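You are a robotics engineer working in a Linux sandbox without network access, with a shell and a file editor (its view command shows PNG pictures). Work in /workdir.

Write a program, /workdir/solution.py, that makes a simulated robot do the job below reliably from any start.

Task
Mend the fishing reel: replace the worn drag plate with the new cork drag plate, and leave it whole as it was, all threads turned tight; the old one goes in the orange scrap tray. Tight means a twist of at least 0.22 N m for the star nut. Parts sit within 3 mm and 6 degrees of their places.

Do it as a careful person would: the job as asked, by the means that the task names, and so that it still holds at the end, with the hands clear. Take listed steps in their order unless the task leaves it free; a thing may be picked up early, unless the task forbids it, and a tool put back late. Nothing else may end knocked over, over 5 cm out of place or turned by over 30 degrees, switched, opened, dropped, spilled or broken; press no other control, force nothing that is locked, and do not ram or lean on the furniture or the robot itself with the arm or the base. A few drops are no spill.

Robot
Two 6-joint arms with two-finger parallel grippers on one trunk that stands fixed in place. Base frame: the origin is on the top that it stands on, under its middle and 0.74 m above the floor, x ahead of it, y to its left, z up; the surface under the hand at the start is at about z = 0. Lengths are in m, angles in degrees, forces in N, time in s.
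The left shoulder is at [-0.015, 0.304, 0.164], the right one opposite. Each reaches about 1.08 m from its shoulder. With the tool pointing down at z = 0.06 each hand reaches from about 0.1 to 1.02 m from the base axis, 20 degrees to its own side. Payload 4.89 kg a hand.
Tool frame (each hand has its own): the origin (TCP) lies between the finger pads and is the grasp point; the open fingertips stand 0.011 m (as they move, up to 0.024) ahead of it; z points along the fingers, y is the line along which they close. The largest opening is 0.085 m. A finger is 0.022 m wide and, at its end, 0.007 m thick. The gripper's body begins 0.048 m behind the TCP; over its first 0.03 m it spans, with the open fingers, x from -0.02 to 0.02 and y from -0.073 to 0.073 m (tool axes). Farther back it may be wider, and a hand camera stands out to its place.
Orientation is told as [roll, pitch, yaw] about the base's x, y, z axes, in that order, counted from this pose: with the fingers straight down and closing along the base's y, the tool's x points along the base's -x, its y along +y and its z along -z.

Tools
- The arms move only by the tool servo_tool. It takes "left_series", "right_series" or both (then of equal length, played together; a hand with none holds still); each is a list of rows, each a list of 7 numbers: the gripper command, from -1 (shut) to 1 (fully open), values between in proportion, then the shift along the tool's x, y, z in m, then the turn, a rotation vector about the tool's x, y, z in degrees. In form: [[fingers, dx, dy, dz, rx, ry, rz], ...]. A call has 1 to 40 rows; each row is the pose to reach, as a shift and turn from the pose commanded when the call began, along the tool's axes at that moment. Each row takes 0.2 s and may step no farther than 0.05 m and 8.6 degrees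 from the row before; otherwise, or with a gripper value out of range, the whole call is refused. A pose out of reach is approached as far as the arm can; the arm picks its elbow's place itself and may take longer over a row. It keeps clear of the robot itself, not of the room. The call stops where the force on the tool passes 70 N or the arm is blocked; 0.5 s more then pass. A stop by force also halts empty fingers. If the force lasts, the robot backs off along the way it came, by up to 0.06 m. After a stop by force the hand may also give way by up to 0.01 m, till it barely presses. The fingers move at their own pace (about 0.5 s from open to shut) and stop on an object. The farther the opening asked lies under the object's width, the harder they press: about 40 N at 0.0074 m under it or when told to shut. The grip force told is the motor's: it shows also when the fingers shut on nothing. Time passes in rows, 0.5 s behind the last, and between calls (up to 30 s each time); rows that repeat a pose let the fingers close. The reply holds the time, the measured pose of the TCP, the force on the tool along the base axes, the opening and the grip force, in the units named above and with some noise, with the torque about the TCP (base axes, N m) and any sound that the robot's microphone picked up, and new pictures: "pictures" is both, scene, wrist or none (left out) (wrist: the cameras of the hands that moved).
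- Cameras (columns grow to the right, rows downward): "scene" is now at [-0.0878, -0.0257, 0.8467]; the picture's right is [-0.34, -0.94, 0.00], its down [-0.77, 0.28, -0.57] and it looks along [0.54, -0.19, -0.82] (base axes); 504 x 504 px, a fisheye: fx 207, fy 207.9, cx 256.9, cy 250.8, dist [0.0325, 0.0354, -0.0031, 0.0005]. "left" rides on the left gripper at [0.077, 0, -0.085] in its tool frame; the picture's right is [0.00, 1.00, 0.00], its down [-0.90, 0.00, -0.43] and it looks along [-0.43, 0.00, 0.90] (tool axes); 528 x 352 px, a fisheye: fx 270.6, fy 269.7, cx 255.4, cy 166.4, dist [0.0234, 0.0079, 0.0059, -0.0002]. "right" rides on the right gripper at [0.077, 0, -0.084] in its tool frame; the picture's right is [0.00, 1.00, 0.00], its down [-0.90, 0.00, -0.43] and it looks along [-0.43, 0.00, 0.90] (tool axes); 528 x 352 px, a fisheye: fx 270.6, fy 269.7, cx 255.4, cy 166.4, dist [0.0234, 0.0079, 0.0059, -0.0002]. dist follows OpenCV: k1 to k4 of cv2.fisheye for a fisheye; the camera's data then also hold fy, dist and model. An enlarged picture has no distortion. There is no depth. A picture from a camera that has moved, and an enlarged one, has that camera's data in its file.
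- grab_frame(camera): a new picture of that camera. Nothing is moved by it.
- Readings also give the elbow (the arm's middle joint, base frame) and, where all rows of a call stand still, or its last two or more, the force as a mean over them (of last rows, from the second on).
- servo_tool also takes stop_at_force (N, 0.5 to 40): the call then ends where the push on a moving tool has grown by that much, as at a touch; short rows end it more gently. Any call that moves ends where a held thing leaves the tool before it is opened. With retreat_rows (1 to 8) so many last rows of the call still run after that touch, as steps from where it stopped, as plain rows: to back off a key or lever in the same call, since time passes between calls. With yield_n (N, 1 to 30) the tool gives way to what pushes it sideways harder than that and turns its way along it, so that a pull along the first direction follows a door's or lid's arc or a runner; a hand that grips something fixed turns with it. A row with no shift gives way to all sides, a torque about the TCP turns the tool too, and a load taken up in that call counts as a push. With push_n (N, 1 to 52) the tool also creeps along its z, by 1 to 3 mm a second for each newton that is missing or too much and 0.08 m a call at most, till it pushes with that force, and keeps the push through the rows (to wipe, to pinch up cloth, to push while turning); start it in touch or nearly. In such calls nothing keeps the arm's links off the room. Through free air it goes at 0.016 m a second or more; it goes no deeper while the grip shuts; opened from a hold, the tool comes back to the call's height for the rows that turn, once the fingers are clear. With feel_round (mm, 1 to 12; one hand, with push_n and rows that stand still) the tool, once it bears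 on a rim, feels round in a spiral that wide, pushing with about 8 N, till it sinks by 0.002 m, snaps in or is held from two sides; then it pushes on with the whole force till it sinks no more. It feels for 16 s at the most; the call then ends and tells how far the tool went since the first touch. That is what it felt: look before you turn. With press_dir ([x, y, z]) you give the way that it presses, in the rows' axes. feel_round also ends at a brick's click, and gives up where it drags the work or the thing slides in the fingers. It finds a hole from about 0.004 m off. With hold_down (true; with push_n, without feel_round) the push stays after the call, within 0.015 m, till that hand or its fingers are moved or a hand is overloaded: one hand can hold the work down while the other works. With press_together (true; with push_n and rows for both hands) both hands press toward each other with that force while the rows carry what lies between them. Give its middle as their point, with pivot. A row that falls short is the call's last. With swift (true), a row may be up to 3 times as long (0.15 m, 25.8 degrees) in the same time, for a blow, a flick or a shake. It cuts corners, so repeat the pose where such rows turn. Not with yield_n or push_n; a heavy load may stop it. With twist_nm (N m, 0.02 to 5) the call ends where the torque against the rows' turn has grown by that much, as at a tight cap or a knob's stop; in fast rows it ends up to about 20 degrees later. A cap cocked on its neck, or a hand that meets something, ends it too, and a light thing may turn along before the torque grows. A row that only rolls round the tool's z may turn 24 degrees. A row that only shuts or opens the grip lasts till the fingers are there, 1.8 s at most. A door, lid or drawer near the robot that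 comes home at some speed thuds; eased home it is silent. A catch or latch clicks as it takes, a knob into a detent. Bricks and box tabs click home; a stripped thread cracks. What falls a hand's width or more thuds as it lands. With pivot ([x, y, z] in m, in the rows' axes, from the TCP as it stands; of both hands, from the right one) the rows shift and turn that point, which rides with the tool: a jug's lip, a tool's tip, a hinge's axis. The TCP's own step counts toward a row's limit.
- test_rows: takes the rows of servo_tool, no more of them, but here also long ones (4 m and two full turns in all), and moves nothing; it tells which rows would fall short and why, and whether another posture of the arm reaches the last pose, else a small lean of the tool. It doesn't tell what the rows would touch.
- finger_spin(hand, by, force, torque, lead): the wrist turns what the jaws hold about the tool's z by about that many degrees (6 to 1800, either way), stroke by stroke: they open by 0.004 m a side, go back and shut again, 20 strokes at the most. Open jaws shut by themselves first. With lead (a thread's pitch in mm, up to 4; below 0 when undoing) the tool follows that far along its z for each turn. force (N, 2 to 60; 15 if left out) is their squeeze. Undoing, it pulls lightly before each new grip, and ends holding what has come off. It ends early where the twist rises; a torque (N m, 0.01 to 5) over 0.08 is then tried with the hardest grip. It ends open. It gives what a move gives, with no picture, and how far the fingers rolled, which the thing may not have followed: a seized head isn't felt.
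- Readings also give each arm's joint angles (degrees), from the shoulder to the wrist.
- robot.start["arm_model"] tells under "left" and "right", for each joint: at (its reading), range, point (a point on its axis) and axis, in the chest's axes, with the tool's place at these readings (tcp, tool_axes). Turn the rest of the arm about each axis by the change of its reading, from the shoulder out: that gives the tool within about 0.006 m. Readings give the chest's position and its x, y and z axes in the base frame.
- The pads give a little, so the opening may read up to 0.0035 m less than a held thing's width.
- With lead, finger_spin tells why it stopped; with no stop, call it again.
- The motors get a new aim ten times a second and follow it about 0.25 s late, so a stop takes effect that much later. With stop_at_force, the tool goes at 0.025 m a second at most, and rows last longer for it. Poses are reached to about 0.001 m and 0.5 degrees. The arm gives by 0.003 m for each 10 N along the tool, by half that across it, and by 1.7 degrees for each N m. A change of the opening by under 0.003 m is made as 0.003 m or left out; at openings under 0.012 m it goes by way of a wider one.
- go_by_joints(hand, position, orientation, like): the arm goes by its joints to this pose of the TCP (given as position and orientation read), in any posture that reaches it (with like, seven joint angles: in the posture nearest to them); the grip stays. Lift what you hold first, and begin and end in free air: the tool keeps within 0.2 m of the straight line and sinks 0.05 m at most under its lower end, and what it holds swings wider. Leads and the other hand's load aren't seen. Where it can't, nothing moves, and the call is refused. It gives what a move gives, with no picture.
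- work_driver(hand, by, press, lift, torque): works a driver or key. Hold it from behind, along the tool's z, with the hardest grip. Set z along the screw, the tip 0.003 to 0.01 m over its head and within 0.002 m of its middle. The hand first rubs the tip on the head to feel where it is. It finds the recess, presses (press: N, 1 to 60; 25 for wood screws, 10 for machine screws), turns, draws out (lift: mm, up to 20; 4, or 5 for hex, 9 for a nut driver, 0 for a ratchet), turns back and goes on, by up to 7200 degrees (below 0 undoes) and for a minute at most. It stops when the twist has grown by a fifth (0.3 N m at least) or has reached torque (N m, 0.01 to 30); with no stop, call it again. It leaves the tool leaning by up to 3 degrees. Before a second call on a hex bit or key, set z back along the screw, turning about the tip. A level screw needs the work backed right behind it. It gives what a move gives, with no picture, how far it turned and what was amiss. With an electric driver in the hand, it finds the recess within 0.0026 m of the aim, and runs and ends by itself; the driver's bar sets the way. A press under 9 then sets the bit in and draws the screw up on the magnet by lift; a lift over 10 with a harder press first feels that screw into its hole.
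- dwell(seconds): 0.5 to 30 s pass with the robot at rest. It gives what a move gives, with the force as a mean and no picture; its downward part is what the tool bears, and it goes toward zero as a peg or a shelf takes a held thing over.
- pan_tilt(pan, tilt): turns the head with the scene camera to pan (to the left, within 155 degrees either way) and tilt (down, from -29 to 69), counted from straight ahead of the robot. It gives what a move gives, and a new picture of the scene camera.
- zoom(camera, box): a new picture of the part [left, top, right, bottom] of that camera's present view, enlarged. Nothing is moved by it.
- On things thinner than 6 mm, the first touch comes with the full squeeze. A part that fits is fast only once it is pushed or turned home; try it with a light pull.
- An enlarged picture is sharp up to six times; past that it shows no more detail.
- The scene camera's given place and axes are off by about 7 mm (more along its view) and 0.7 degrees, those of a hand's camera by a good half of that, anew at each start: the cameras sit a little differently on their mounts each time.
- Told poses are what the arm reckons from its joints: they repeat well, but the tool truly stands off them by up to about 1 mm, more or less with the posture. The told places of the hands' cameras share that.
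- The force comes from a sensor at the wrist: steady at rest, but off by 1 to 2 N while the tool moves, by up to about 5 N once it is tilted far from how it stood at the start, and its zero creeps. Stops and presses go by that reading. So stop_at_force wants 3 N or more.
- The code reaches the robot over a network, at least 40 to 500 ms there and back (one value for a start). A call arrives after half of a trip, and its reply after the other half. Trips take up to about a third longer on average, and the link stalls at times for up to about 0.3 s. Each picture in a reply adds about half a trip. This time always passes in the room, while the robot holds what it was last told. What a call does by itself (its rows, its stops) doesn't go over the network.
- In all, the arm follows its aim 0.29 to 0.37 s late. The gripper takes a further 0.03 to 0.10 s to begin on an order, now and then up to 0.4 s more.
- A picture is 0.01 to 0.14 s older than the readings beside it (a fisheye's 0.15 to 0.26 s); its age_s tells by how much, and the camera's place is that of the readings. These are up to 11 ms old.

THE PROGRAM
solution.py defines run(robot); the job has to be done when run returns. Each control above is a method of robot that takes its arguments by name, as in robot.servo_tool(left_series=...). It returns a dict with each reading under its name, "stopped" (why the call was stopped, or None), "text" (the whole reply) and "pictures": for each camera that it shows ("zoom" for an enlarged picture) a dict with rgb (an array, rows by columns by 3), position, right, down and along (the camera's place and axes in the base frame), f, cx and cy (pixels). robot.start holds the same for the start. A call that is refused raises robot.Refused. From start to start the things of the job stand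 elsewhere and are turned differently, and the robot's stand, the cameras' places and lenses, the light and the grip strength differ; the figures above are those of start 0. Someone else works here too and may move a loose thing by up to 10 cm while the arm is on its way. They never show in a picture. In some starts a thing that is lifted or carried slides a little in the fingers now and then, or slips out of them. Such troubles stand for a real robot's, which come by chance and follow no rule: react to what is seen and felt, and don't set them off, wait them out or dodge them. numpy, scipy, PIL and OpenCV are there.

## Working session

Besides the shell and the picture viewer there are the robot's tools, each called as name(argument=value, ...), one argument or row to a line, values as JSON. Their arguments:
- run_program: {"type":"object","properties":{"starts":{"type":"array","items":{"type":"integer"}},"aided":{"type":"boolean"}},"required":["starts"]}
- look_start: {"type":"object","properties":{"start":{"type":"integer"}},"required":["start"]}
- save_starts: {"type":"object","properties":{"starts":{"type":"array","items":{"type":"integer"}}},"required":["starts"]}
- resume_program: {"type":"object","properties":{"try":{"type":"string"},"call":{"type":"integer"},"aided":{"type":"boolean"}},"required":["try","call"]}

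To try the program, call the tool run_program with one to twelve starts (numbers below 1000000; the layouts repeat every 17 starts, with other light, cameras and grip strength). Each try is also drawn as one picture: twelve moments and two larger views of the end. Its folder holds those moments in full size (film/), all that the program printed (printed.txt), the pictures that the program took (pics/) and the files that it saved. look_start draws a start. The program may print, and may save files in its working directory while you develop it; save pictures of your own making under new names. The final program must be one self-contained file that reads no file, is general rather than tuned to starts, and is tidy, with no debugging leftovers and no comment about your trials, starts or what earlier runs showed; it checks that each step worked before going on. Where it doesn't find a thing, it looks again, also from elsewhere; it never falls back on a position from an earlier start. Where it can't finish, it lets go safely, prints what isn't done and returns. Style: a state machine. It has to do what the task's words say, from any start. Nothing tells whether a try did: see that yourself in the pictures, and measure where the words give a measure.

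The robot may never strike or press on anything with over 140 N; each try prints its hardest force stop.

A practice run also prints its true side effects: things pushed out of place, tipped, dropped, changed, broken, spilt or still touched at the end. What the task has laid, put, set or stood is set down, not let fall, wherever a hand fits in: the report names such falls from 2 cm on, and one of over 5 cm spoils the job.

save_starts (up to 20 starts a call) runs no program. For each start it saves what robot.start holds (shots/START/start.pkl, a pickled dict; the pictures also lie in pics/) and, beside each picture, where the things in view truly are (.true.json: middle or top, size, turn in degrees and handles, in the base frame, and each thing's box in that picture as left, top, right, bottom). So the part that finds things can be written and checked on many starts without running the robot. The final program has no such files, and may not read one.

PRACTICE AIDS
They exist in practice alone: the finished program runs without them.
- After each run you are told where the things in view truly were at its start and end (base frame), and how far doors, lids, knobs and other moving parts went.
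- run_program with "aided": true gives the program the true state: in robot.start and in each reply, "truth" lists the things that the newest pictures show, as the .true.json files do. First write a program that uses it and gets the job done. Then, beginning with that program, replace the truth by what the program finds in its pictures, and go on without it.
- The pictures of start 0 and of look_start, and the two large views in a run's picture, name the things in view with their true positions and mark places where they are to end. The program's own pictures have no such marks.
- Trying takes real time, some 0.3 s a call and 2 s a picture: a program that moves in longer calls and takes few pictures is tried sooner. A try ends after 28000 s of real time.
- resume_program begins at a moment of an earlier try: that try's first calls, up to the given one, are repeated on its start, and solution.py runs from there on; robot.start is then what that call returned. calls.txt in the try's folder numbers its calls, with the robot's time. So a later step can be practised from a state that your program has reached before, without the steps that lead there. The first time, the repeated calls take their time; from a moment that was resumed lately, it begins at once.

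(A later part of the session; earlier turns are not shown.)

```bash
cd /workdir; cat src/c_match.py src/d_hand.py src/e_room.py
```

```text
# ---------------------------------------------------------------- a part in any pose

def part_mask(rgb, part):
    return np.float32(has_colour(rgb, *part.colours) & ~has_colour(rgb, 'table'))


def edge_field(image, faint):
    """The edges of an image as two channels: their strength, from 0 to 1, times the cosine and sine of twice their angle."""
    dx, dy = (np.atleast_3d(cv2.Sobel(image, -1, *way, scale=1 / 8)) for way in ((1, 0), (0, 1)))
    strength = np.sqrt((dx ** 2 + dy ** 2).sum(-1)) + 1e-6
    return np.dstack([(dx ** 2 - dy ** 2).sum(-1), (2 * dx * dy).sum(-1)]) / (strength * (strength + faint))[..., None]


class Patch:
    """A square of a view, drawn on the plane that faces the camera at a point, for matching with a part's shape."""

    def __init__(self, view, part, middle, reach, step):
        self.eye, self.part, self.middle, self.step = view.place, part, middle, step
        along = unit(middle - view.place)
        right = unit(np.cross(view.axes[1], along))
        self.axes = np.array([right, np.cross(along, right), along])
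        self.size = int(1.25 * np.hypot(part.radius, part.height / 2) / step) + 3
        self.reach = int(1.8 * reach / step) + 2
        side = 2 * (self.size + self.reach) + 1
        ticks = (np.arange(3 * side) - (3 * side - 1) / 2) * step / 3
        rgb = view.colours(middle + ticks[None, :, None] * self.axes[0] + ticks[:, None, None] * self.axes[1])
        mask, shades = (cv2.resize(image, (side, side), interpolation=cv2.INTER_AREA)
                        for image in (part_mask(rgb, part), np.log(rgb + 25)))
        edges = cv2.GaussianBlur(np.nan_to_num(edge_field(shades, 0.07)), (0, 0), 0.7)
        self.features = np.dstack([edges, mask]).astype(np.float32)

    def pixels(self, points):
        """Where points show, in pixels from the middle."""
        local = (points - self.eye) @ self.axes.T
        return local[..., :2] / local[..., 2:] * np.linalg.norm(self.middle - self.eye) / self.step

    def drawing(self, pose):
        """The part's prisms in shades of their own, the nearer over the farther, and the outline that they fill."""
        prisms, eye = np.array(self.part.shape), (self.eye - pose.place) @ pose.axes
        near = int(eye[2] > self.part.height / 2)
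        layers = np.round(prisms[:, 0, 0, 2], 2) * (2 * near - 1)
        order = np.lexsort([prisms.mean((1, 2)) @ eye, layers])
        bore = drum(BORE, *[near * prisms[0, 1, 0, 2]] * 2)
        side = 2 * self.size + 1
        image = np.zeros((2 * side, 2 * side), np.uint8)
        outlines = np.int32(8 * (2 * self.pixels(pose.points(np.array([*prisms[order], bore]))) + side - 0.5))
        for k, corners in enumerate(outlines):
            cv2.fillConvexPoly(image, cv2.convexHull(corners.reshape(-1, 2)), 60 + 40 * (k % 2), shift=3)
            cv2.fillConvexPoly(image, corners[near], 150 + 45 * (k % 3), shift=3)
        return [cv2.resize(np.float32(layer), (side, side), interpolation=cv2.INTER_AREA) for layer in (image, image > 0)]

    def match(self, pose):
        """How well the part shows in this pose, for each shift of it in the patch."""
        shades, body = self.drawing(pose)
        edges = edge_field(shades, 8) * np.where(cv2.erode(body, None) < 0.99, 1, 0.4)[..., None]
        rim = cv2.dilate(body, None, iterations=max(self.size // 7, 1)) - body
        template = np.dstack([edges / np.linalg.norm(edges, axis=-1).sum(), (body / body.sum() - rim / rim.sum()) / 2])
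        return cv2.matchTemplate(self.features, template.astype(np.float32), cv2.TM_CCORR)


def match_part(views, part, middle, reach, step, turns):
    """For each (yaw, tilt, fall), the best match of the part with its middle near that point; the best first."""
    patches = [Patch(view, part, middle, reach, step) for view in views]
    ticks = np.arange(-round(reach / step), round(reach / step) + 1) * step
    shifts = np.stack(np.meshgrid(ticks, ticks, ticks), -1).reshape(-1, 3)
    cells = [np.ravel_multi_index(np.int32(patch.pixels(middle + shifts) + patch.reach + 0.5).T[::-1],
                                  (2 * patch.reach + 1,) * 2, mode='clip') for patch in patches]
    corners, fits = np.reshape(part.shape, (-1, 3)), []
    for turn in turns:
        pose = Pose(middle - part.height / 2 * Pose(middle, *turn).axes[:, 2], *turn)
        score = sum(patch.match(pose).take(cell) for patch, cell in zip(patches, cells)) / len(patches)
        score[shifts[:, 2] < -pose.points(corners)[:, 2].min() - step] = -1
        best = np.argmax(score)
        fits.append((float(score[best]), replace(pose, place=pose.place + shifts[best])))
    return sorted(fits, key=lambda fit: -fit[0])


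def nearby_turns(part, pose, angle):
    """The pose's (yaw, tilt, fall), and those of the poses that differ from it by this angle about its own axes."""
    for change in product((0, -angle, angle), (0, -angle, angle), (0, -angle, angle) if part.period else (0,)):
        axes = pose.axes @ turned(*change)
        tilt, fall = np.degrees(np.arccos(np.clip(axes[2, 2], -1, 1))), bearing(axes[:, 2])
        yield bearing((Pose(Z, 0, tilt, fall).axes.T @ axes)[:, 0]), tilt, fall


def locate(views, part, middle, reach):
    """The best match of the part near a point, however it may lie, and its pose then."""
    turns = [(yaw, tilt, fall) for tilt in range(0, 181 if part is SPOOL else 91, 15)
             for fall in np.linspace(0, 360, int(24 * np.sin(np.radians(tilt))) + 1, endpoint=False)
             for yaw in range(0, part.period or 1, 60 if part is SPOOL else 20)]
    step, rough, fits = part.radius / 10, [], []
    for _, pose in match_part(views, part, middle, reach, step, turns):
        if len(rough) < 4 and all(pose.axes[:, 2] @ other.axes[:, 2] < 0.93
                                  or np.linalg.norm(pose.place - other.place) > part.radius / 2 for other in rough):
            rough.append(pose)
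    for pose in rough:
        turns = [(yaw, pose.tilt, pose.fall) for yaw in range(0, part.period or 1, 10)]
        _, pose = match_part(views, part, pose.points(part.height / 2 * Z), 2 * step, step, turns)[0]
        for angle, fineness in ((10, 16), (6, 24), (3, 32), (2, 32)):
            score, pose = match_part(views, part, pose.points(part.height / 2 * Z), 5 * part.radius / fineness,
                                     part.radius / fineness, nearby_turns(part, pose, angle))[0]
        fits.append((score, pose))
    return max(fits, key=lambda fit: fit[0])


def on_leaflet(leaflet, point):
    offset = point - leaflet.place
    along, across = abs(offset @ heading(leaflet.yaw)), abs(offset @ heading(leaflet.yaw + 90))
    return along < LEAFLET_HALF[0] and across < LEAFLET_HALF[1] * (1 - (point[2] - 0.02) / LEAFLET_HEIGHT)


def likely_places(views, part, near, leaflet):
    """The middles of patches of about the part's colour and size on which the views agree, the likeliest first."""
    cell = 0.004
    distance = np.linalg.norm(flat_grid(np.zeros(3), 1.5 * part.radius + 2 * cell, cell), axis=-1)
    inside, outside = distance < part.radius, abs(distance - 1.25 * part.radius - cell) < 0.25 * part.radius + cell / 2
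    kernel = np.float32(inside / inside.sum() - outside / outside.sum())
    masks = [cv2.blur(part_mask(view.image, part), (3, 3)) for view in views]
    grids = np.array([flat_grid(BENCH + z * Z, BENCH_HALF, cell) for z in np.arange(part.face[1] / 2, 0.125, 0.01)])
    match = np.array([np.median([cv2.filter2D(np.nan_to_num(view.sample(mask, grid)), -1, kernel)
                                 for view, mask in zip(views, masks)], axis=0) for grid in grids])
    match -= 0.3 * grids[..., 2]
    places = []
    while len(places) < 12 and match.max() > 0.08:
        peak = np.unravel_index(np.argmax(match), match.shape)
        if not on_leaflet(leaflet, grids[peak]):
            places.append((match[peak] - 1.5 * span(grids[peak], near), grids[peak]))
        match[:, np.linalg.norm((grids[0] - grids[peak])[..., :2], axis=-1) < part.radius + 0.015] = 0
    return [place for _, place in sorted(places, key=lambda pair: -pair[0])]


# ---------------------------------------------------------------- the hand

class Slipped(Exception):
    """The part is not in the fingers, or not where it should be."""


class Bumped(Exception):
    """A move through what seemed to be free air was stopped."""


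class Stuck(Exception):
    """The job cannot go on."""


class Hand:
    """One arm with its gripper and camera."""

    def __init__(self, robot, side):
        self.robot, self.side, self.reply, self.fingers = robot, side, robot.start, 1.0
        self.base = at_height(robot.start['arm_model'][side]['point'][0], 0)
        camera, stance = View(robot.start['pictures'][side]), self.stance
        self.lens = camera.lens
        self.mount_place = (camera.place - stance.place) @ stance.axes
        self.mount_axes = Rotation.from_matrix(camera.axes @ stance.axes).as_matrix()
        self.mount_error = np.zeros(6)
        self.aim = stance       # the pose last commanded; rows count from it

    def reading(self, name):
        return np.array(self.reply[f'{self.side}_{name}'])

    @property
    def stance(self):
        roll, lean, yaw = self.reading('orientation')
        joints = self.reading('joint angles')
        wound = joints[0] - joints[6]
        return Stance(self.reading('position'), wound + wrap(yaw - wound), lean, roll)

    @property
    def opening(self):
        return float(self.reading('grip_width'))

    @property
    def winding(self):
        return float(self.reading('joint angles')[6])

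    def arm_bearing(self, point):
        """The shoulder's angle with the wrist over this point: the yaw in the middle of the wrist's range."""
        return bearing(point - self.base) - np.degrees(np.arcsin(min(0.134 / span(point, self.base), 1)))

    def balls(self, stance, opening):
        """Balls (x, y, z, radius) that cover the fingers, the gripper's body, the camera and the wrist's joints."""
        tip, pad = fingertip(opening), opening / 2
        half = [(x, pad + 0.004, tip - back, 0.004) for x in (-0.0075, 0.0075) for back in (0.004, 0.012, 0.022)]
        half += [(0, pad + 0.012, tip - 0.038, 0.014), (0, max(pad + 0.016, 0.045), -0.042, 0.018),
                 (0, 0.03, -0.068, 0.022), (0.075, 0.02, -0.098, 0.026)]
        balls = np.array(half + [(x, -y, z, radius) for x, y, z, radius in half]
                         + [(0, 0, -0.068, 0.02), (0, 0, -0.11, 0.043), (0, 0, -0.16, 0.046), (0, 0, -WRIST, 0.065)])
        balls[:, :3] = stance.place + balls[:, :3] @ stance.axes.T
        across = heading(self.arm_bearing(balls[-1, :3]) + 90)
        joint = balls[-1, :3] + 0.1 * unit(np.cross(across, stance.axes[:, 2]))
        return np.array([*balls, (*joint, 0.065), (*(joint - 0.127 * across), 0.065)])

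    # seeing

    def view(self, picture, stance):
        axes = self.mount_axes @ stance.axes.T
        place = stance.place + stance.axes @ self.mount_place + self.mount_error[:3] @ axes
        return View(picture, place, Rotation.from_rotvec(self.mount_error[3:]).as_matrix() @ axes)

    def look(self):
        return self.view(self.robot.grab_frame(camera=self.side)['pictures'][self.side], self.stance)

    def look_at(self, point, radius):
        box = self.view(self.lens, self.stance).box(point, radius)
        return self.view(self.robot.zoom(camera=self.side, box=box)['pictures']['zoom'], self.stance)

    # moving

    def series(self, path):
        """The rows for a path of stances, with turns that count on past half a circle."""
        aim, rows, last = self.aim, [], np.zeros(3)
        for stance in path:
            turn = Rotation.from_matrix(aim.axes.T @ stance.axes).as_rotvec(degrees=True)
            other_way = turn * (1 - 360 / max(np.linalg.norm(turn), 1e-9))
            last = min(turn, other_way, key=lambda option: np.linalg.norm(option - last))
            rows.append([self.fingers, *map(float, (stance.place - aim.place) @ aim.axes), *map(float, last)])
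        return {f'{self.side}_series': rows}

    def play(self, path, **options):
        """Follow the path and tell whether something stopped the tool."""
        self.reply = self.robot.servo_tool(**self.series(path), pictures='none', **options)
        stopped, now, aim = self.reply['stopped'] or '', self.stance, path[-1]
        if 'now the measured one' in stopped or 'feel_round' in options:
            aim = now
        elif 'push_n' in options:
            aim = aim.at(now.place[2])
        elif stopped:
            way = unit(aim.place - self.aim.place)
            aim = aim.moved(way * (way @ (now.place - aim.place)))
        turn = Rotation.from_matrix(now.axes.T @ aim.axes).magnitude()
        self.aim = now if turn > np.radians(2) or np.linalg.norm(now.place - aim.place) > 0.004 else aim
        if 'left the tool' in stopped:
            raise Slipped
        return bool(stopped)

    def path(self, start, *stances, step=0.035):
        """Steps from stance to stance that swing round the arm's base instead of cutting close to it."""
        def polar(s):
            return np.array([span(s.place, self.base), bearing(s.place - self.base), s.place[2], s.yaw, s.lean, s.roll])

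        steps = []
        for a, b in zip(map(polar, (start, *stances)), map(polar, stances)):
            change = b - a
            length = np.linalg.norm([change[0], np.radians(change[1]) * max(a[0], b[0]), change[2]])
            count = int(max(length / step, abs(change[3:]).sum() / 8) + 0.99)
            for radius, angle, z, *turn in np.linspace(a, b, count + 1)[1:]:
                steps.append(Stance(self.base + radius * heading(angle) + z * Z, *turn))
        return steps

    def reaches(self, *stances):
        path = self.path(self.aim, *stances) + [stances[-1]]
        thinned = path[::-(len(path) // 40 + 1)][::-1]
        return 'every row is in reach' in self.robot.test_rows(**self.series(thinned))['text']

    def go(self, *stances):
        path = self.path(self.aim, *stances) + [stances[-1]]
        for first in range(0, len(path), 40):
            if self.play(path[first:first + 40]):
                raise Bumped

    def settle(self, stance):
        """Go to a stance close by, by its absolute pose: rows only count on from the last, and contacts make them drift."""
        try:
            self.reply = self.robot.go_by_joints(
                hand=self.side, position=stance.place.tolist(), like=self.reading('joint angles').tolist(),
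                orientation=[float(angle) for angle in (stance.roll, stance.lean, wrap(stance.yaw))])
        except self.robot.Refused:
            return self.go(stance)
        self.aim = self.stance if self.reply['stopped'] else stance
        if self.reply['stopped']:
            raise Slipped if 'left the tool' in self.reply['stopped'] else Bumped

    def probe(self, shift, force):
        """Move straight and slowly by this vector; tell whether a touch of that force ended the move."""
        shares = np.linspace(0, 1, min(int(np.linalg.norm(shift) / 0.004), 38) + 2)[1:]
        return self.play([self.aim.moved(share * shift) for share in (*shares, 1)], stop_at_force=force)

    def feel_for_hole(self):
        """Press down lightly and search in a spiral until the held part sinks."""
        self.play([self.aim] * 2, push_n=8, feel_round=4, press_dir=[float(x) for x in -Z @ self.aim.axes])

    def spin(self, angle, step=22.0, pitch=PITCH, **options):
        """Turn the upright tool, clockwise from above for a positive angle, following a thread of this pitch."""
        aim = self.aim
        return self.play([replace(aim, place=aim.place - pitch * turn / 360 * Z, yaw=aim.yaw - turn)
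                          for turn in np.linspace(0, angle, int(abs(angle) / step) + 2)[1:]], **options)

    def rest(self):
        self.reply = self.robot.dwell(seconds=0.5)

    def set_fingers(self, opening):
        fingers = float(np.clip(2 * opening / 0.085 - 1, -1, 1))
        if fingers != self.fingers:
            self.fingers = fingers
            self.play([self.aim])


# ---------------------------------------------------------------- keeping clear

MARGIN = 0.012          # gap kept to everything on the way


def block(middle, yaw, half_length, half_width, top):
    """An upright solid: (x, y, yaw, half length, half width, rounding, bottom, top)."""
    return middle[0], middle[1], yaw, half_length, half_width, 0, 0, top


def column(middle, radius, top, bottom=0):
    return middle[0], middle[1], 0, 0, 0, radius, bottom, top


def part_solids(part, pose):
    solids = []
    for corners in pose.points(np.array(part.shape)).reshape(len(part.shape), -1, 3):
        middle = corners.mean(0)
        radius = np.linalg.norm((corners - middle)[:, :2], axis=1).max()
        solids.append(column(middle, radius, corners[:, 2].max(), corners[:, 2].min()))
    return solids


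def reel_solids(reel):
    """The back plate, and under and beside it the wooden block, the reel's foot and the brackets."""
    side = heading(reel.yaw + 90)
    return [column(reel.place, 0.056, 0.032, 0.024),
            block(reel.place + 0.027 * side, reel.yaw, 0.042, 0.073, 0.023),
            block(reel.place + 0.065 * side, reel.yaw, 0.036, 0.015, 0.052),
            block(reel.place + 0.06 * side, reel.yaw, 0.065, 0.015, 0.012)]


def tray_solids(tray):
    """The four walls."""
    length, width = TRAY_HALF - 0.002
    return [block(tray.place + out * heading(tray.yaw + turn), tray.yaw + turn, 0.003, half, TRAY_HEIGHT)
            for turn, out, half in zip((0, 90, 180, 270), (length, width) * 2, (width, length) * 2)]


def leaflet_solids(leaflet):
    """The tent as a flight of steps."""
    return [block(leaflet.place, leaflet.yaw, LEAFLET_HALF[0] + 0.01, LEAFLET_HALF[1] * (1 - k / 14) + 0.004,
                  LEAFLET_HEIGHT * (k + 1) / 14) for k in range(14)]


def spacing(balls, solids):
    """For each ball (x, y, z, radius) and each solid, how far the ball's middle lies beside, above and below it."""
    x, y, yaw, half_length, half_width, rounding, bottom, top = np.array(solids).T
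    dx, dy, z = balls[:, :1] - x, balls[:, 1:2] - y, balls[:, 2:3]
    cos, sin = np.cos(np.radians(yaw)), np.sin(np.radians(yaw))
    beyond = np.maximum([abs(dx * cos + dy * sin) - half_length, abs(dy * cos - dx * sin) - half_width], 0)
    return np.maximum(np.hypot(*beyond) - rounding, 0), z - top, bottom - z


def clearance(balls, solids):
    """The smallest gap between any of the balls and any of the solids."""
    aside, above, below = spacing(balls, solids)
    return float((np.hypot(aside, np.maximum(np.maximum(above, below), 0)) - balls[:, 3:]).min())


def rise_needed(balls, solids):
    """How far the balls have to go up to pass over the solids by MARGIN."""
    aside, above, _ = spacing(balls, solids)
    reach = balls[:, 3:] + MARGIN
    return float(np.max(np.sqrt(np.maximum(reach ** 2 - aside ** 2, 0)) - above, where=aside < reach, initial=0))


def lowest(balls):
    return float((balls[:, 2] - balls[:, 3]).min())


def arch(heights):
    """The indices of the heights on which a string, drawn tight over them from the first to the last, would lie."""
    corners = [0]
    while (last := corners[-1]) < len(heights) - 1:
        slopes = (heights[last + 1:] - heights[last]) / np.arange(1, len(heights) - last)
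        corners.append(len(heights) - 1 - int(np.argmax(slopes[::-1])))
    return corners


# ---------------------------------------------------------------- holding a part

@dataclass(frozen=True)
class Hold:
    """How a part sits in the fingers: its place in the tool's frame, and the tool's yaw and lean in the part's."""
    part: Part
    offset: np.ndarray
    yaw: float
    lean: float

    def place(self, stance):
        return stance.place + stance.axes @ self.offset

    def upright(self, place, yaw):
        """The stance, with the tool at this yaw, in which the part stands level at that place."""
        stance = Stance(place, yaw, self.lean)
        return stance.moved(-stance.axes @ self.offset)

    def at(self, pose):
        """The stance in which the part has this pose."""
        axes = pose.axes @ turned(0, self.lean, self.yaw)
        roll, lean, yaw = Rotation.from_matrix(axes).as_euler('xyz', degrees=True)
        return Stance(pose.place - axes * (-1, 1, -1) @ self.offset, yaw, lean, roll)

    def overturned(self):
        """The same hold, with the part's other face counted as its top."""
        up = Z @ Stance(Z, self.yaw, self.lean).axes
        return replace(self, offset=self.offset + self.part.height * up, lean=self.lean + 180)

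    def balls(self, stance):
        """Points over the part's two faces."""
        part = self.part
        own = np.concatenate([drum(share * part.radius, 0, part.height)[:, ::2] for share in (0.3, 0.65, 1)], axis=1)
        in_tool = self.offset + own.reshape(-1, 3) @ Stance(Z, self.yaw, self.lean).axes
        return np.c_[stance.place + in_tool @ stance.axes.T, np.zeros(len(in_tool))]


def plan_hold(part, yaw, lean):
    """A hold across the part: with the pads' lowest corner just clear of what it lies on, or else round its middle."""
    axes = Stance(Z, yaw, lean).axes
    if lean > 50:
        return Hold(part, (fingertip(part.width) - 0.006) * Z - part.height / 2 * Z @ axes, yaw, lean)
    off_middle = min(lean / 5000, 0.008)
    above = part.tips + (0.011 - abs(off_middle)) * np.sin(np.radians(abs(lean)))
    return Hold(part, fingertip(part.width) * Z - off_middle * X - above * Z @ axes, yaw, lean)
```

```bash
cd /workdir; cat src/f_cell.py; cat dev/build.sh dev/x4.py
```

```text
# ---------------------------------------------------------------- the work place: what is where, and safe moves in it

WRIST_RANGE = 165
OUTLOOKS = (Stance(np.array([0.36, -0.36, 0.33]), 0, 25), Stance(np.array([0.27, -0.2, 0.33]), 45, 20),
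            Stance(np.array([0.4, -0.15, 0.36]), -40, 25), Stance(np.array([0.2, -0.15, 0.33]), 110, 20),
            Stance(np.array([0.45, -0.45, 0.33]), -90, 20))


class Cell:
    """What the robot knows of the table, and the moves and looks that rest on it."""

    def __init__(self, robot):
        self.robot = robot
        self.hand = Hand(robot, 'right')
        self.reel = self.tray = self.leaflet = self.bare = None
        self.stack = [WORN, SPOOL, COLLAR, NUT]     # on the spindle, lowest first
        self.lying = {}                             # the pose of each loose part that has been seen
        self.hold = None
        self.clutter = 0.015                        # height up to which unknown things may stand on the table
        self.empty_grips = []                       # places where a part seemed to be, but could not be gripped

    def seat(self, part):
        return Pose(at_height(self.reel.place, part.seat), self.reel.yaw)

    def held_place(self):
        return self.hold.place(self.hand.stance)

    def parts(self, without=None):
        poses = {part: self.seat(part) for part in self.stack} | self.lying
        return [(part, pose) for part, pose in poses.items() if part is not without]

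    def solids(self, without=None):
        """The camera's post, the arm's base and everything on the table."""
        return [column((0, 0), 0.05, 0.1), column(self.hand.base, 0.08, 0.1), *leaflet_solids(self.leaflet),
                *tray_solids(self.tray), *reel_solids(self.reel), column(self.reel.place, 0.004, SPINDLE_TOP),
                *(solid for part, pose in self.parts(without) for solid in part_solids(part, pose))]

    def in_tray(self, place, margin=0.0):
        offset = place - self.tray.place
        return all(abs(offset @ heading(self.tray.yaw + turn)) < half - margin for turn, half in zip((0, 90), TRAY_HALF))

    def free_spots(self, part):
        """Places on the bare table, in front of the arm, with room for the part and the fingers; nearest first."""
        room = cv2.distanceTransform(self.bare, cv2.DIST_L2, 5)[::5, ::5] * CELL
        need = max(part.radius + 0.02, part.width / 2 + 0.035)
        spots = flat_grid(BENCH, BENCH_HALF, CELL)[::5, ::5][room > need]
        aside = spacing(spots, self.solids())[0].min(1)
        spots = [spot for spot in spots[aside > need] if 0.28 < span(spot, self.hand.base) < 0.7
                 and bearing(spot - self.hand.base) < 75 and not self.in_tray(spot)]
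        return sorted(spots, key=lambda spot: span(spot, self.reel.place))

    # moving

    def balls(self, stance):
        """Balls that cover the hand and what it holds."""
        held = [self.hold.balls(stance)] if self.hold else []
        return np.concatenate([self.hand.balls(stance, self.hand.opening), *held])

    def route(self, goal):
        """Stances that lead to the goal in an arch over what stands in between; None if the arm can't follow any."""
        hand, start = self.hand, self.hand.aim
        solids = self.solids() + [column(BENCH, 2, self.clutter)]
        middle = Stance((start.place + goal.place) / 2, (start.yaw + goal.yaw) / 2, (start.lean + goal.lean) / 2)
        outward = middle.moved(0.12 * heading(bearing(middle.place - hand.base)))
        for detour in ([], [outward], [outward.at(0.33)]):
            steps = [start, *hand.path(start, *detour, goal, step=0.012)]
            rises = np.array([rise_needed(self.balls(step), solids) for step in steps])
            corners = arch(rises)
            rises = np.interp(range(len(steps)), corners, rises[corners])
            corners = sorted({*corners, len(hand.path(start, *detour, step=0.012))})
            route = [steps[k].moved(rises[k] * Z) for k in corners] + [goal]
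            if max(stance.place[2] for stance in route) < 0.42 and hand.reaches(*route):
                return route
        return None

    def travel(self, stances, above=0.0, behind=0.0, wound=None, toward=None):
        """Go to above or behind the best of these stances: upright, clear of things, the wrist wound about so far.

        The part that the hand goes toward is not in its way. Returns the stance's index, or None if none will do.
        """
        hand, solids, ranked = self.hand, self.solids(without=toward), []
        wound = hand.winding if wound is None else wound
        for index, stance in enumerate(stances):
            wrist = stance.place - WRIST * stance.axes[:, 2]
            winding = wrap(hand.arm_bearing(wrist) - stance.yaw)
            stance = replace(stance, yaw=hand.arm_bearing(wrist) - winding)
            back = above * Z - behind * stance.axes[:, 2]
            balls = np.concatenate([hand.balls(stance.moved(share * back), hand.opening) for share in (0, 0.5, 1)])
            if abs(winding) <= WRIST_RANGE and span(wrist, hand.base) > 0.245 and lowest(balls * (1, 1, 1, 1.15)) > -0.002:
                gap = clearance(balls, solids)
                cost = (abs(stance.lean) + 2 * abs(stance.roll)) / 15 + abs(winding - wound) / 150
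                if gap > -0.002:
                    ranked.append((cost + 150 * max(0.015 - gap, 0) + 3 * (gap < 0.003), index, stance, back))
        for _, index, stance, back in sorted(ranked)[:30]:
            if (route := self.route(stance.moved(back))) and (not behind or hand.reaches(*route, stance)):
                hand.go(*route)
                return index
        return None

    # looking

    def face(self, point, distance, way=Z):
        """Bring the camera to that distance from the point, this way from it; False if it can't get there."""
        stances = []
        for yaw, lean in product(range(0, 360, 30), (0, 20, 45)):
            camera = self.hand.view(self.hand.lens, Stance(np.zeros(3), yaw, lean))
            right, down, along = camera.axes @ -way
            if abs(right) < 0.6 * along and -0.35 < down / along < 0.12:
                stances.append(Stance(point + distance * way - camera.place, yaw, lean))
        return self.travel(stances) is not None

    def viewpoints(self, point, distance):
        """Visit up to three places, well apart, from which the camera has a free sight of the point."""
        def openness(way):
            sight = point + np.linspace(0.015, distance, 20)[:, None] * way
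            return min(clearance(np.c_[sight, np.zeros(20)], solids), 0.012)

        solids, used = self.solids(), []
        ways = [Z, *(unit(Z + slope * way) for slope in (0.57, 1) for way in heading(np.arange(0, 360, 45.0)))]
        for way in sorted(ways, key=openness, reverse=True):
            if len(used) < 3 and all(way @ other < 0.88 for other in used) and self.face(point, distance, way):
                used.append(way)
                yield way

    def see(self, part, guess, freedoms):
        reach = max(np.linalg.norm(freedom * (1, 1, 0.5)) for freedom in freedoms)
        view = self.hand.look_at(guess + part.face[1] * Z, part.radius + reach + 0.004)
        return see_part(view, part, guess, freedoms)

    def see_lying(self, part, place):
        """The part's pose if it lies flat near that place on the table or in the tray."""
        return self.see(part, at_height(place, TRAY_FLOOR * self.in_tray(place)), [0.012 * X, 0.012 * Y])

    def see_on_spindle(self, part):
        """The part's pose if it is on the spindle, at its seat or a little above."""
        return self.see(part, self.seat(part).place + 0.004 * Z, [0.007 * Z, 0.0006 * X, 0.0006 * Y])

    def feel_hold(self):
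        if self.hand.opening < self.hold.part.width / 2:
            raise Slipped

    def check_hold(self):
        """Measure how far the part has slid down or up in the fingers; tell whether it shows there, lying level."""
        self.feel_hold()
        hold, part, stance = self.hold, self.hold.part, self.hand.stance
        pose = self.see(part, hold.place(stance), [0.01 * Z, 0.0007 * stance.axes[:, 1]])
        if pose is not None:
            turn = wrap(stance.yaw - pose.yaw - hold.yaw, part.period) if part.period else 0
            self.hold = Hold(part, (pose.place - stance.place) @ stance.axes, hold.yaw + turn, hold.lean)
        return pose is not None

    def examine(self, part, point):
        """Look closely at a point from several sides: how well the part shows near it, and its pose."""
        views = [self.hand.look_at(point, part.radius + 0.035) for _ in self.viewpoints(point, 0.18 + part.radius)]
        return locate(views, part, point, 0.03) if len(views) > 1 else (0, None)

    def ruled_out(self, part, place):
        """Whether a look-alike lies there, or the fingers have twice shut on nothing there."""
        return (sum(np.linalg.norm(place - other) < 0.02 for other in self.empty_grips) > 1
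                or any('brass' in part.colours and other.colours[-1] == 'brass'
                       and np.linalg.norm(place - pose.place) < other.radius for other, pose in self.parts()))

    def search(self, part, near):
        """Look round for a loose part, first about the point near; its pose, or None.

        The longer the search lasts, the poorer a match will do, as the part may be half hidden.
        """
        around = [self.hand.base + radius * heading(angle) for radius in (0.28, 0.58) for angle in (-20, 25, 70, 105)]
        tried, best, enough = [], (0, None), part.match
        for middle in [at_height(near, 0), *sorted(around, key=lambda point: span(point, near))]:
            views = [self.hand.look() for _ in self.viewpoints(middle, 0.3)]
            places = likely_places(views, part, near, self.leaflet) if len(views) > 1 else []
            fresh = [place for place in places
                     if not self.ruled_out(part, place) and all(span(place, other) > 0.025 for other in tried)]
            for place in fresh[:2]:
                tried.append(place)
                score, pose = self.examine(part, place)
                if score > best[0] and not self.ruled_out(part, pose.place):
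                    best = score, pose
                if best[0] > enough:
                    return best[1]
            enough *= 0.88
            if best[0] > enough:
                return best[1]
        return None

    def measure_tray(self):
        for _ in self.viewpoints(self.tray.place, 0.3):
            if tray := find_tray(self.hand.look()):
                self.tray = tray
                return


#!/bin/bash
# build.sh [final | extra files]
cd /workdir
if [ "$1" = final ]; then cat src/*.py > solution.py; else cat src/*.py dev/wrap.py "$@" > solution.py; fi
python -c "import ast;ast.parse(open('solution.py').read())" && python -m pyflakes solution.py 2>/dev/null; true


# ======== dev: let go of carried parts at random, to exercise the recovery
DROP_P, DROP_MAX, DROP_PARTS = 0.5, 5, (NUT, COLLAR, SPOOL, CORK, WORN)
def experiment(job):
    rng = np.random.default_rng(int(job.robot.start['pictures']['right']['rgb'].sum()) + 1)
    hand, go, drops = job.hand, job.hand.go, []
    def _go(*stances):
        caller = _sys._getframe(1).f_code.co_name, _sys._getframe(2).f_code.co_name
        if (job.hold and caller[0] == 'travel' and job.part in DROP_PARTS and len(drops) < DROP_MAX and drops.count(job.part) < 2
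                and abs(job.hold.lean) < 30 and rng.random() < DROP_P * (0.4 if job.part is SPOOL else 1)):
            path = hand.path(hand.aim, *stances); k = rng.integers(1, len(path) + 1)
            for first in range(0, k, 40): hand.play(path[first:min(k, first + 40)])
            drops.append(job.part); hand.set_fingers(job.part.width + 0.004)
            LOG('DROP', job.part.name, _mm(job.held_place())); _trail.append('DROP')
            raise Slipped
        go(*stances)
    hand.go = _go
    Job.run(job)
```

```bash
cd /workdir; sed -n 1,270p src/g_job.py
```

```text
# ---------------------------------------------------------------- the job

MENDED = [CORK, SPOOL, COLLAR, NUT]
ALL_YAWS = np.arange(0, 360, 15.0)
OVER_SPINDLE = SPINDLE_TOP + MARGIN + 0.001
HOVER = 0.03            # how far short of a grip or a set-down the hand stops to look
SPARE = 0.018           # how much wider than a part the fingers open
LOW_NUT = THREAD_START - 0.004      # a nut below this height is on its thread, or upside down
TOUCH = 4.0             # N
TIGHT = 0.36            # N m


class Job(Cell):
    """The state machine. Each state does one step, checks it and returns the state that follows."""

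    def __init__(self, robot):
        super().__init__(robot)
        self.part = NUT             # the part being dealt with
        self.threaded = True        # the nut is on its thread
        self.tight = False          # and has been tightened on the mended reel
        self.nut_inverted = False   # its thread only takes with the right face up
        self.speckle = 0.0          # how plainly the new plate has shown its cork face
        self.askew = False          # the top part of the stack has to be put on afresh
        self.scrapped = False
        self.setbacks = 0

    def run(self):
        state = self.survey
        try:
            while state:
                try:
                    state = state()
                except Slipped:
                    self.setback(f'the {self.part.name} keeps getting lost')
                    state = self.recover
                except Bumped:
                    self.setback('the hand keeps being stopped')
                    state = self.back_off
        except (Stuck, self.robot.Refused) as trouble:
            self.give_up(trouble)

    def setback(self, why):
        self.setbacks += 1
        if self.setbacks > 40:
            raise Stuck(why)

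    def arrive(self, stances, **options):
        index = self.travel(stances, **options)
        if index is None:
            raise Stuck(f'there is no clear way to handle the {self.part.name}')
        return index

    def rise(self):
        self.hand.go(self.hand.aim.moved(HOVER * Z))

    # getting to know the table

    def survey(self):
        hand, left = self.hand, Hand(self.robot, 'left')
        left.go(left.aim.at(0.45), replace(left.aim, place=np.array([0.37, 0.09, 0.55])))
        self.robot.pan_tilt(pan=-20, tilt=58)
        views = [View(self.robot.zoom(camera='scene', box=[150, 135, 365, 350])['pictures']['zoom'])]
        for outlook in OUTLOOKS:
            hand.go(hand.aim.at(max(hand.aim.place[2], outlook.place[2])), outlook)
            views.append(hand.look())
            if len(views) < 3:
                continue
            reel, self.leaflet = find_reel(views), find_leaflet(views)
            self.tray = next(filter(None, map(find_tray, views[::-1])), None)
            if reel and self.leaflet and self.tray:
                foot_behind = heading(reel.yaw + 90) @ (self.leaflet.place - reel.place) > 0
                self.reel = Pose(reel.place, reel.yaw + (0 if foot_behind else 180))
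                self.bare = bare_table(views)
                places = likely_places(views[1:], CORK, reel.place, self.leaflet)[:4]
                if cork := next(filter(None, (self.see_lying(CORK, place) for place in places)), None):
                    self.lying[CORK] = cork
                return self.calibrate
        raise Stuck('the reel, the tray and the leaflet were not all found')

    def calibrate(self):
        """Find the spindle's axis and the camera's true place on the hand by looking at the spool from all round."""
        hand, shots = self.hand, []
        middle = hand.arm_bearing(self.reel.place)
        for turn, z, lean in ((0, 0.21, 0), (-120, 0.145, 0), (0, 0.15, 20), (120, 0.145, 0)):
            if self.travel([Stance(at_height(self.reel.place, z), middle + turn, lean)]) is not None:
                hand.rest()
                shots.append((hand.look_at(self.seat(SPOOL).place + DOT_HEIGHT * Z, 0.064).lens, hand.stance))
        for _ in range(2):
            self.reel, misfit = fit_mount(hand, shots, self.reel)
        if misfit > 0.0004:
            self.setback('the spool could not be measured')
            return self.survey
        return self.decide

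    def decide(self):
        if self.askew or WORN in self.stack:
            self.part = self.stack[-1]
            return self.unscrew if self.threaded else self.take_off
        if not self.scrapped:
            self.part = WORN
            return self.fetch
        if self.stack != MENDED:
            self.part = MENDED[len(self.stack)]
            return self.fetch
        self.part = NUT
        return self.finish if self.tight else self.screw

    # taking hold

    def release(self, spare=SPARE):
        self.hold = None
        self.hand.set_fingers(self.part.width + spare)

    def approach(self, poses, leans, yaws=None, **options):
        """Stop short of the best hold on the part, in one of these poses; that hold and pose, or None."""
        choices = [(plan_hold(self.part, yaw, lean), pose)
                   for pose, lean, yaw in product(poses, leans, yaws or range(0, 360, self.part.period or 15))]
        choices = [(hold, pose) for hold, pose in choices
                   if -42 < hold.at(pose).lean < 57 and abs(hold.at(pose).roll) < 30]
        index = self.travel([hold.at(pose) for hold, pose in choices], behind=HOVER, toward=self.part, **options)
        return None if index is None else choices[index]

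    def grip(self, hold, pose):
        """Come in on the part along the fingers and shut them; tell whether they hold it."""
        hand, stance = self.hand, hold.at(pose)
        stance = replace(stance, yaw=hand.aim.yaw + wrap(stance.yaw - hand.aim.yaw))
        along = stance.axes[:, 2]
        hand.settle(stance.moved(along * (along @ (hand.aim.place - stance.place))))
        hand.probe(stance.place - hand.aim.place, 2 * TOUCH)
        if along @ (stance.place - hand.stance.place) < 0.003 and self.shut(hold, pose.place):
            return True
        self.release()
        hand.probe(-HOVER * along, 3 * TOUCH)
        self.setback(f'the {self.part.name} could not be gripped')
        return False

    def shut(self, hold, place):
        self.hand.set_fingers(0)
        now = self.hand.stance
        self.hold = replace(hold, offset=(place - now.place) @ now.axes * (1, 0, 1))
        return abs(self.hand.opening - self.part.width) < 0.004

    def grip_on_spindle(self, wound=None):
        part = self.part
        self.release()
        pose = self.seat(part)
        for _ in range(2):
            choice = self.approach([pose], [25 if part in (WORN, CORK) else 0], wound=wound)
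            if choice is None:
                raise Stuck(f'there is no clear way to the {part.name}')
            seen = self.see_on_spindle(part)
            if seen is None:
                raise Slipped
            turn = wrap(seen.yaw - pose.yaw, part.period) if part.period else 0
            height = seen.place[2] if seen.place[2] > part.seat + 0.003 else part.seat
            pose = Pose(at_height(pose.place, height), pose.yaw + turn)
            if abs(turn) < 5:
                break
        return self.grip(choice[0], pose)

    # the star nut

    def regrip_nut(self, z, sense):
        """Let go of the nut, wind the wrist back by whole arms against the sense of turning, and grip it again."""
        hand, hold, place = self.hand, plan_hold(NUT, 0, 0), at_height(self.reel.place, z)
        self.release()
        hand.spin(-sense * 60 * ((sense * hand.winding + WRIST_RANGE + 3) // 60), pitch=0)
        hand.settle(hold.upright(place, hand.aim.yaw))
        if not self.shut(hold, place):
            raise Slipped

    def turn_nut(self, sense, **options):
        """One stroke to the end of the wrist's range; tell how far the nut rose and whether a twist ended it."""
        hand, yaw = self.hand, self.hand.stance.yaw
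        stopped = hand.spin(sense * WRIST_RANGE - hand.winding, **options)
        return (hand.stance.yaw - yaw) / 360 * PITCH, stopped

    def unscrew(self):
        if not self.grip_on_spindle(wound=WRIST_RANGE):
            return self.decide
        z = self.held_place()[2]
        for _ in range(14):
            z = min(z + self.turn_nut(-1, twist_nm=1.5)[0], THREAD_START + 0.001)
            if z > THREAD_START - 0.002 and not self.hand.probe(0.004 * Z, TOUCH):
                self.threaded = False
                return self.lift_off
            self.regrip_nut(z, -1)
        raise Stuck('the star nut does not come off')

    def start_thread(self):
        """Turn the nut under a light push until it holds against a light pull; its height then, or None."""
        hand = self.hand
        for _ in range(3):
            z = self.held_place()[2]
            rise, _ = self.turn_nut(1, step=12, twist_nm=0.15, push_n=TOUCH)
            self.nut_inverted = self.held_place()[2] < LOW_NUT
            if hand.probe(0.004 * Z, TOUCH):
                self.threaded, self.nut_inverted = True, False
                return (z if z < LOW_NUT else THREAD_START) + rise
            if self.nut_inverted:
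                break
            hand.probe(-0.006 * Z, TOUCH)
            self.regrip_nut(THREAD_START, 1)
        return None

    def screw(self):
        if not self.hold and not self.grip_on_spindle(wound=-WRIST_RANGE):
            return self.decide
        z, snags = self.held_place()[2] if self.threaded else self.start_thread(), 0
        if z is None:
            self.setback('the thread of the star nut does not take')
            return self.lift_off
        while snags < 4:
            self.regrip_nut(max(z, NUT.seat), 1)
            rise, stopped = self.turn_nut(1, step=12, twist_nm=0.15)
            z += rise
            if stopped and z < NUT.seat + 0.0015 and self.tighten():
                self.tight = True
                self.release()
                self.rise()
                return self.finish
            snags += stopped and rise > -0.0002 or z < NUT.seat - 0.002
        self.release()
        self.rise()
        self.setback('the star nut does not run down its thread')
        self.askew = True
        return self.decide

    def tighten(self):
        """Turn on in small steps until the twist is well past what is asked; tell whether it got there."""
        hand, twists = self.hand, [0, 0]
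        for step in range(14):
            if hand.winding > WRIST_RANGE + 3:
                self.regrip_nut(NUT.seat, 1)
            hand.spin(4)
            twists.append(hand.reading('ft_torque')[2])
            if np.median(twists[-3:]) >= TIGHT:
                return True
            if step >= 5 and max(twists[-3:]) < 0.1:
                break
        return False

    # off the spindle

    def take_off(self):
        if self.part is WORN:
            self.measure_tray()
        return self.lift_off if self.grip_on_spindle() else self.decide

    def draw_off(self):
        """Lift the held part clear of the spindle; tell whether it came."""
        for _ in range(4):
            caught = self.hand.probe((OVER_SPINDLE - self.held_place()[2]) * Z, TOUCH if self.part is NUT else 3 * TOUCH)
            self.feel_hold()
            if not caught or self.part is NUT:
                break
        return not caught

    def lift_off(self):
        if not self.draw_off():
            self.setback(f'the {self.part.name} does not come off the spindle')
            self.threaded = self.part is NUT
            self.release()
            self.rise()
            return self.decide
        self.check_hold()
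        if self.held_place()[2] < OVER_SPINDLE - 0.003:
            self.draw_off()
        self.stack.pop()
        self.askew = False
```

```bash
cd /workdir; sed -n 271,520p src/g_job.py
```

```text
        return self.scrap if self.part is WORN else self.park

    def set_down(self, spot):
        """Lower the part onto the spot and let go; False if there is no way.

        If the tool can't lean so far as to bring the part level, it leans enough for the part to tip onto its underside.
        """
        hand, hold, stances = self.hand, self.hold, []
        for yaw in ALL_YAWS:
            stance = replace(hold, lean=min(hold.lean, max(50, hold.lean - 65))).upright(spot, yaw)
            stances.append(stance.moved((spot[2] - lowest(self.balls(stance))) * Z))
        if self.travel(stances, above=HOVER) is None:
            return False
        if not hand.probe(-(HOVER + 0.008) * Z, TOUCH):
            self.rise()
            return False
        self.lying[self.part] = Pose(at_height(self.held_place(), spot[2]), hand.stance.yaw - hold.yaw)
        self.release()
        self.rise()
        return True

    def look_again(self):
        """Measure the part where it should lie; tell whether it lies flat there."""
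        known = self.lying[self.part]
        if pose := self.see_lying(self.part, known.place):
            self.lying[self.part] = self.same_way_round(pose, known.yaw)
        return pose is not None

    def same_way_round(self, pose, yaw):
        return replace(pose, yaw=yaw + wrap(pose.yaw - yaw, self.part.period or 360))

    def park(self):
        tried = []
        for spot in self.free_spots(self.part):
            if all(span(spot, other) > 0.05 for other in tried):
                tried.append(spot)
                if not self.set_down(spot):
                    continue
                if self.look_again():
                    return self.decide
                self.bare[np.linalg.norm(flat_grid(BENCH, BENCH_HALF, CELL) - spot, axis=-1) < 0.01] = 0
                raise Slipped
        raise Stuck(f'there is no room for the {self.part.name}')

    def scrap(self):
        floor = self.tray.place + TRAY_FLOOR * Z
        if not any(self.set_down(floor + aside * heading(bearing(floor - self.hand.base))) for aside in (0, 0.02)):
            self.setback('the worn plate does not go into the tray')
            return self.park
        place = self.lying[WORN].place
        pose = self.lying[WORN] if self.look_again() else self.examine(WORN, place)[1]
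        self.measure_tray()
        self.scrapped = pose is not None and self.in_tray(pose.place, 0.02) and pose.place[2] < TRAY_HEIGHT
        if not self.scrapped:
            raise Slipped
        return self.decide

    # onto the spindle

    def fetch(self):
        """Pick up a part that lies flat."""
        part = self.part
        if part not in self.lying:
            return self.recover
        known = self.lying[part]
        self.release()
        leans = {WORN: (25, 35), CORK: (0, 15, 25, 35)}.get(part, (0,))
        choice = self.approach([known], leans, wound=-WRIST_RANGE if part is NUT else 0)
        if choice is None:
            return self.rescue
        if not self.look_again():
            raise Slipped
        if span(self.lying[part].place, known.place) > 0.005:
            return self.fetch
        if self.on_wrong_face():
            return self.turn_over
        if not self.grip(choice[0], self.lying[part]):
            return self.fetch
        del self.lying[part]
        self.hand.go(self.hand.aim.moved(0.02 * Z))
        if part is WORN:
            return self.scrap
        if not self.check_hold():
            self.setback(f'the {part.name} does not sit straight in the fingers')
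            return self.park
        return self.put_on

    def on_wrong_face(self):
        if self.part is CORK:
            place = self.lying[CORK].place
            now = speckle(self.hand.look_at(place + CORK.height * Z, CORK.radius + 0.004), place)
            self.speckle = max(self.speckle, now)
            return now < 0.45 * self.speckle
        return self.part is NUT and self.nut_inverted

    def turn_over(self):
        """Take the part with the tool leaning far one way, to put it down leaning the other way."""
        part = self.part
        self.setback(f'the {part.name} keeps lying upside down')
        choice = self.approach([self.lying[part]], [-40], range(30, 360, 60) if part is NUT else None)
        if choice is None:
            return self.rescue
        if not self.grip(*choice):
            return self.fetch
        del self.lying[part]
        self.hold, self.nut_inverted = self.hold.overturned(), False
        return self.park

    def put_on(self):
        hand, hold, part = self.hand, self.hold, self.part
        over = at_height(self.reel.place, OVER_SPINDLE)
        yaws = [self.reel.yaw + hold.yaw] if part is SPOOL else ALL_YAWS
        wound = -WRIST_RANGE if part is NUT else None
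        if self.travel([hold.upright(over, yaw) for yaw in yaws], wound=wound) is None:
            self.arrive([hold.upright(over, yaw + 180) for yaw in yaws])
        if not self.check_hold() or not self.slide_down():
            self.setback(f'the {part.name} does not go on the spindle')
            self.draw_off()
            return self.park
        self.stack.append(part)
        if part is NUT:
            return self.screw
        self.release()
        self.rise()
        return self.check_seat

    def slide_down(self):
        """Centre the held part and lower it over the spindle to where it comes to rest; tell whether it got there."""
        hand, part = self.hand, self.part
        hand.settle(self.hold.upright(at_height(self.reel.place, OVER_SPINDLE), hand.aim.yaw))
        rest = THREAD_START if part is NUT else part.seat
        for attempt in range(4):
            way = self.held_place()[2] - rest + 0.003
            if abs(self.hold.lean) < 20:
                way = min(way, hand.aim.place[2] + PALM - SPINDLE_TOP - 0.001)
            if not hand.probe(-way * Z, TOUCH * (1 + attempt / 2)):
                return True
            if self.held_place()[2] > rest + 0.0015 and not self.check_hold():
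                break
            if self.held_place()[2] < rest + (0.0015 if part is NUT else 0.003):
                return True
            if self.held_place()[2] > THREAD_START:
                hand.feel_for_hole()
        return False

    def check_seat(self):
        pose = self.see_on_spindle(self.part)
        if pose is None:
            raise Slipped
        return self.judge_seat(pose)

    def judge_seat(self, pose):
        part = self.part
        is_turned = part is SPOOL and abs(wrap(pose.yaw - self.reel.yaw, 180)) > 4
        self.askew = part is not NUT and (is_turned or pose.place[2] > part.seat + 0.0035)
        if self.askew:
            self.setback(f'the {part.name} does not sit right')
        return self.decide

    # trouble

    def recover(self):
        """Find the part again after it has slipped or been moved."""
        part, known = self.part, self.lying.pop(self.part, self.reel)
        near, yaw = (self.held_place(), self.hand.aim.yaw - self.hold.yaw) if self.hold else (known.place, known.yaw)
        self.stack = [other for other in self.stack if other is not part]
        self.askew = False
        self.release()
        self.rise()
        belongs = part is WORN or WORN in self.stack or self.scrapped and self.stack == MENDED[:MENDED.index(part)]
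        if belongs and span(near, self.reel.place) < 0.08:
            self.stack.append(part)
            if self.face(self.seat(part).place, 0.17, unit(Z + 0.5 * heading(bearing(self.hand.base - near)))):
                if pose := self.see_on_spindle(part):
                    return self.judge_seat(pose)
            self.stack.pop()
        pose = self.search(part, near)
        if pose is None:
            raise Stuck(f'the {part.name} was not found')
        if belongs and pose.tilt < 8 and np.linalg.norm(pose.place - self.seat(part).place) < 0.004 and self.scrapped:
            self.stack.append(part)
            return self.judge_seat(pose)
        self.threaded &= part is not NUT
        self.lying[part] = self.same_way_round(pose, yaw)
        in_the_open = span(pose.place, self.reel.place) > 0.06 + part.radius and pose.place[2] < TRAY_HEIGHT / 2
        return self.decide if pose.tilt < 8 and in_the_open and self.look_again() else self.rescue

    def rescue(self):
        """Pick up a part that leans, stands on edge or lies in a corner, to lay it flat in the open."""
        hand, part, pose = self.hand, self.part, self.lying[self.part]
        poses = [pose, pose.overturned(part.height)] if part.two_faced else [pose]
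        for spare in (SPARE, SPARE / 2):
            self.release(spare)
            leans = (-15, 0, 15, 25, 35, 50) + ((65, 80, 90, 105) if part is not SPOOL else ())
            if choice := self.approach(poses, leans, range(0, 360, 30) if part is NUT else None):
                break
        else:
            raise Stuck(f'the {part.name} lies where the fingers cannot get at it')
        if not self.grip(*choice):
            self.empty_grips.append(pose.place)
            return self.recover
        del self.lying[part]
        if span(pose.place, self.reel.place) < 0.01:
            self.draw_off()
        else:
            hand.probe(-HOVER * hand.aim.axes[:, 2], 3 * TOUCH)
        return self.scrap if part is WORN else self.park

    def back_off(self):
        """After a bump: go up, and keep higher from now on."""
        self.clutter += 0.03
        carrying = self.hold and self.part not in self.stack
        if not carrying:
            self.release()
        self.hand.probe(HOVER * Z, 5 * TOUCH)
        return self.survey if self.bare is None else self.park if carrying else self.decide

    # the end

    def finish(self):
        pose = self.see_on_spindle(NUT)
        if pose is None or pose.place[2] > NUT.seat + 0.003:
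            self.setback('the star nut is not down on the collar')
            self.tight, self.askew = False, True
            return self.decide
        self.hand.go(self.hand.aim.at(0.3))
        print('Done: the cork plate is in, the star nut is tight and the worn plate lies in the tray.')
        return None

    def give_up(self, trouble):
        """Put down what the hand carries, move it clear and tell what is left to do."""
        hand = self.hand
        try:
            if self.hold and self.part not in self.stack:
                if not any(self.set_down(spot) for spot in self.free_spots(self.part)[:200:40]):
                    hand.probe(-hand.aim.place[2] * Z, TOUCH)
        except (Slipped, Bumped, self.robot.Refused):
            pass
        self.release()
        hand.probe(max(0.25 - hand.aim.place[2], 0.01) * Z, 5 * TOUCH)
        undone = [f'the {part.name} is not on the reel' for part in MENDED if part not in self.stack]
        undone += ['the worn plate is not in the tray'] * (not self.scrapped)
        undone += ['the star nut has not been tightened'] * (not self.tight)
        print(f'Not done, because {trouble}: {"; ".join(undone)}.')


def run(robot):
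    Job(robot).run()
```

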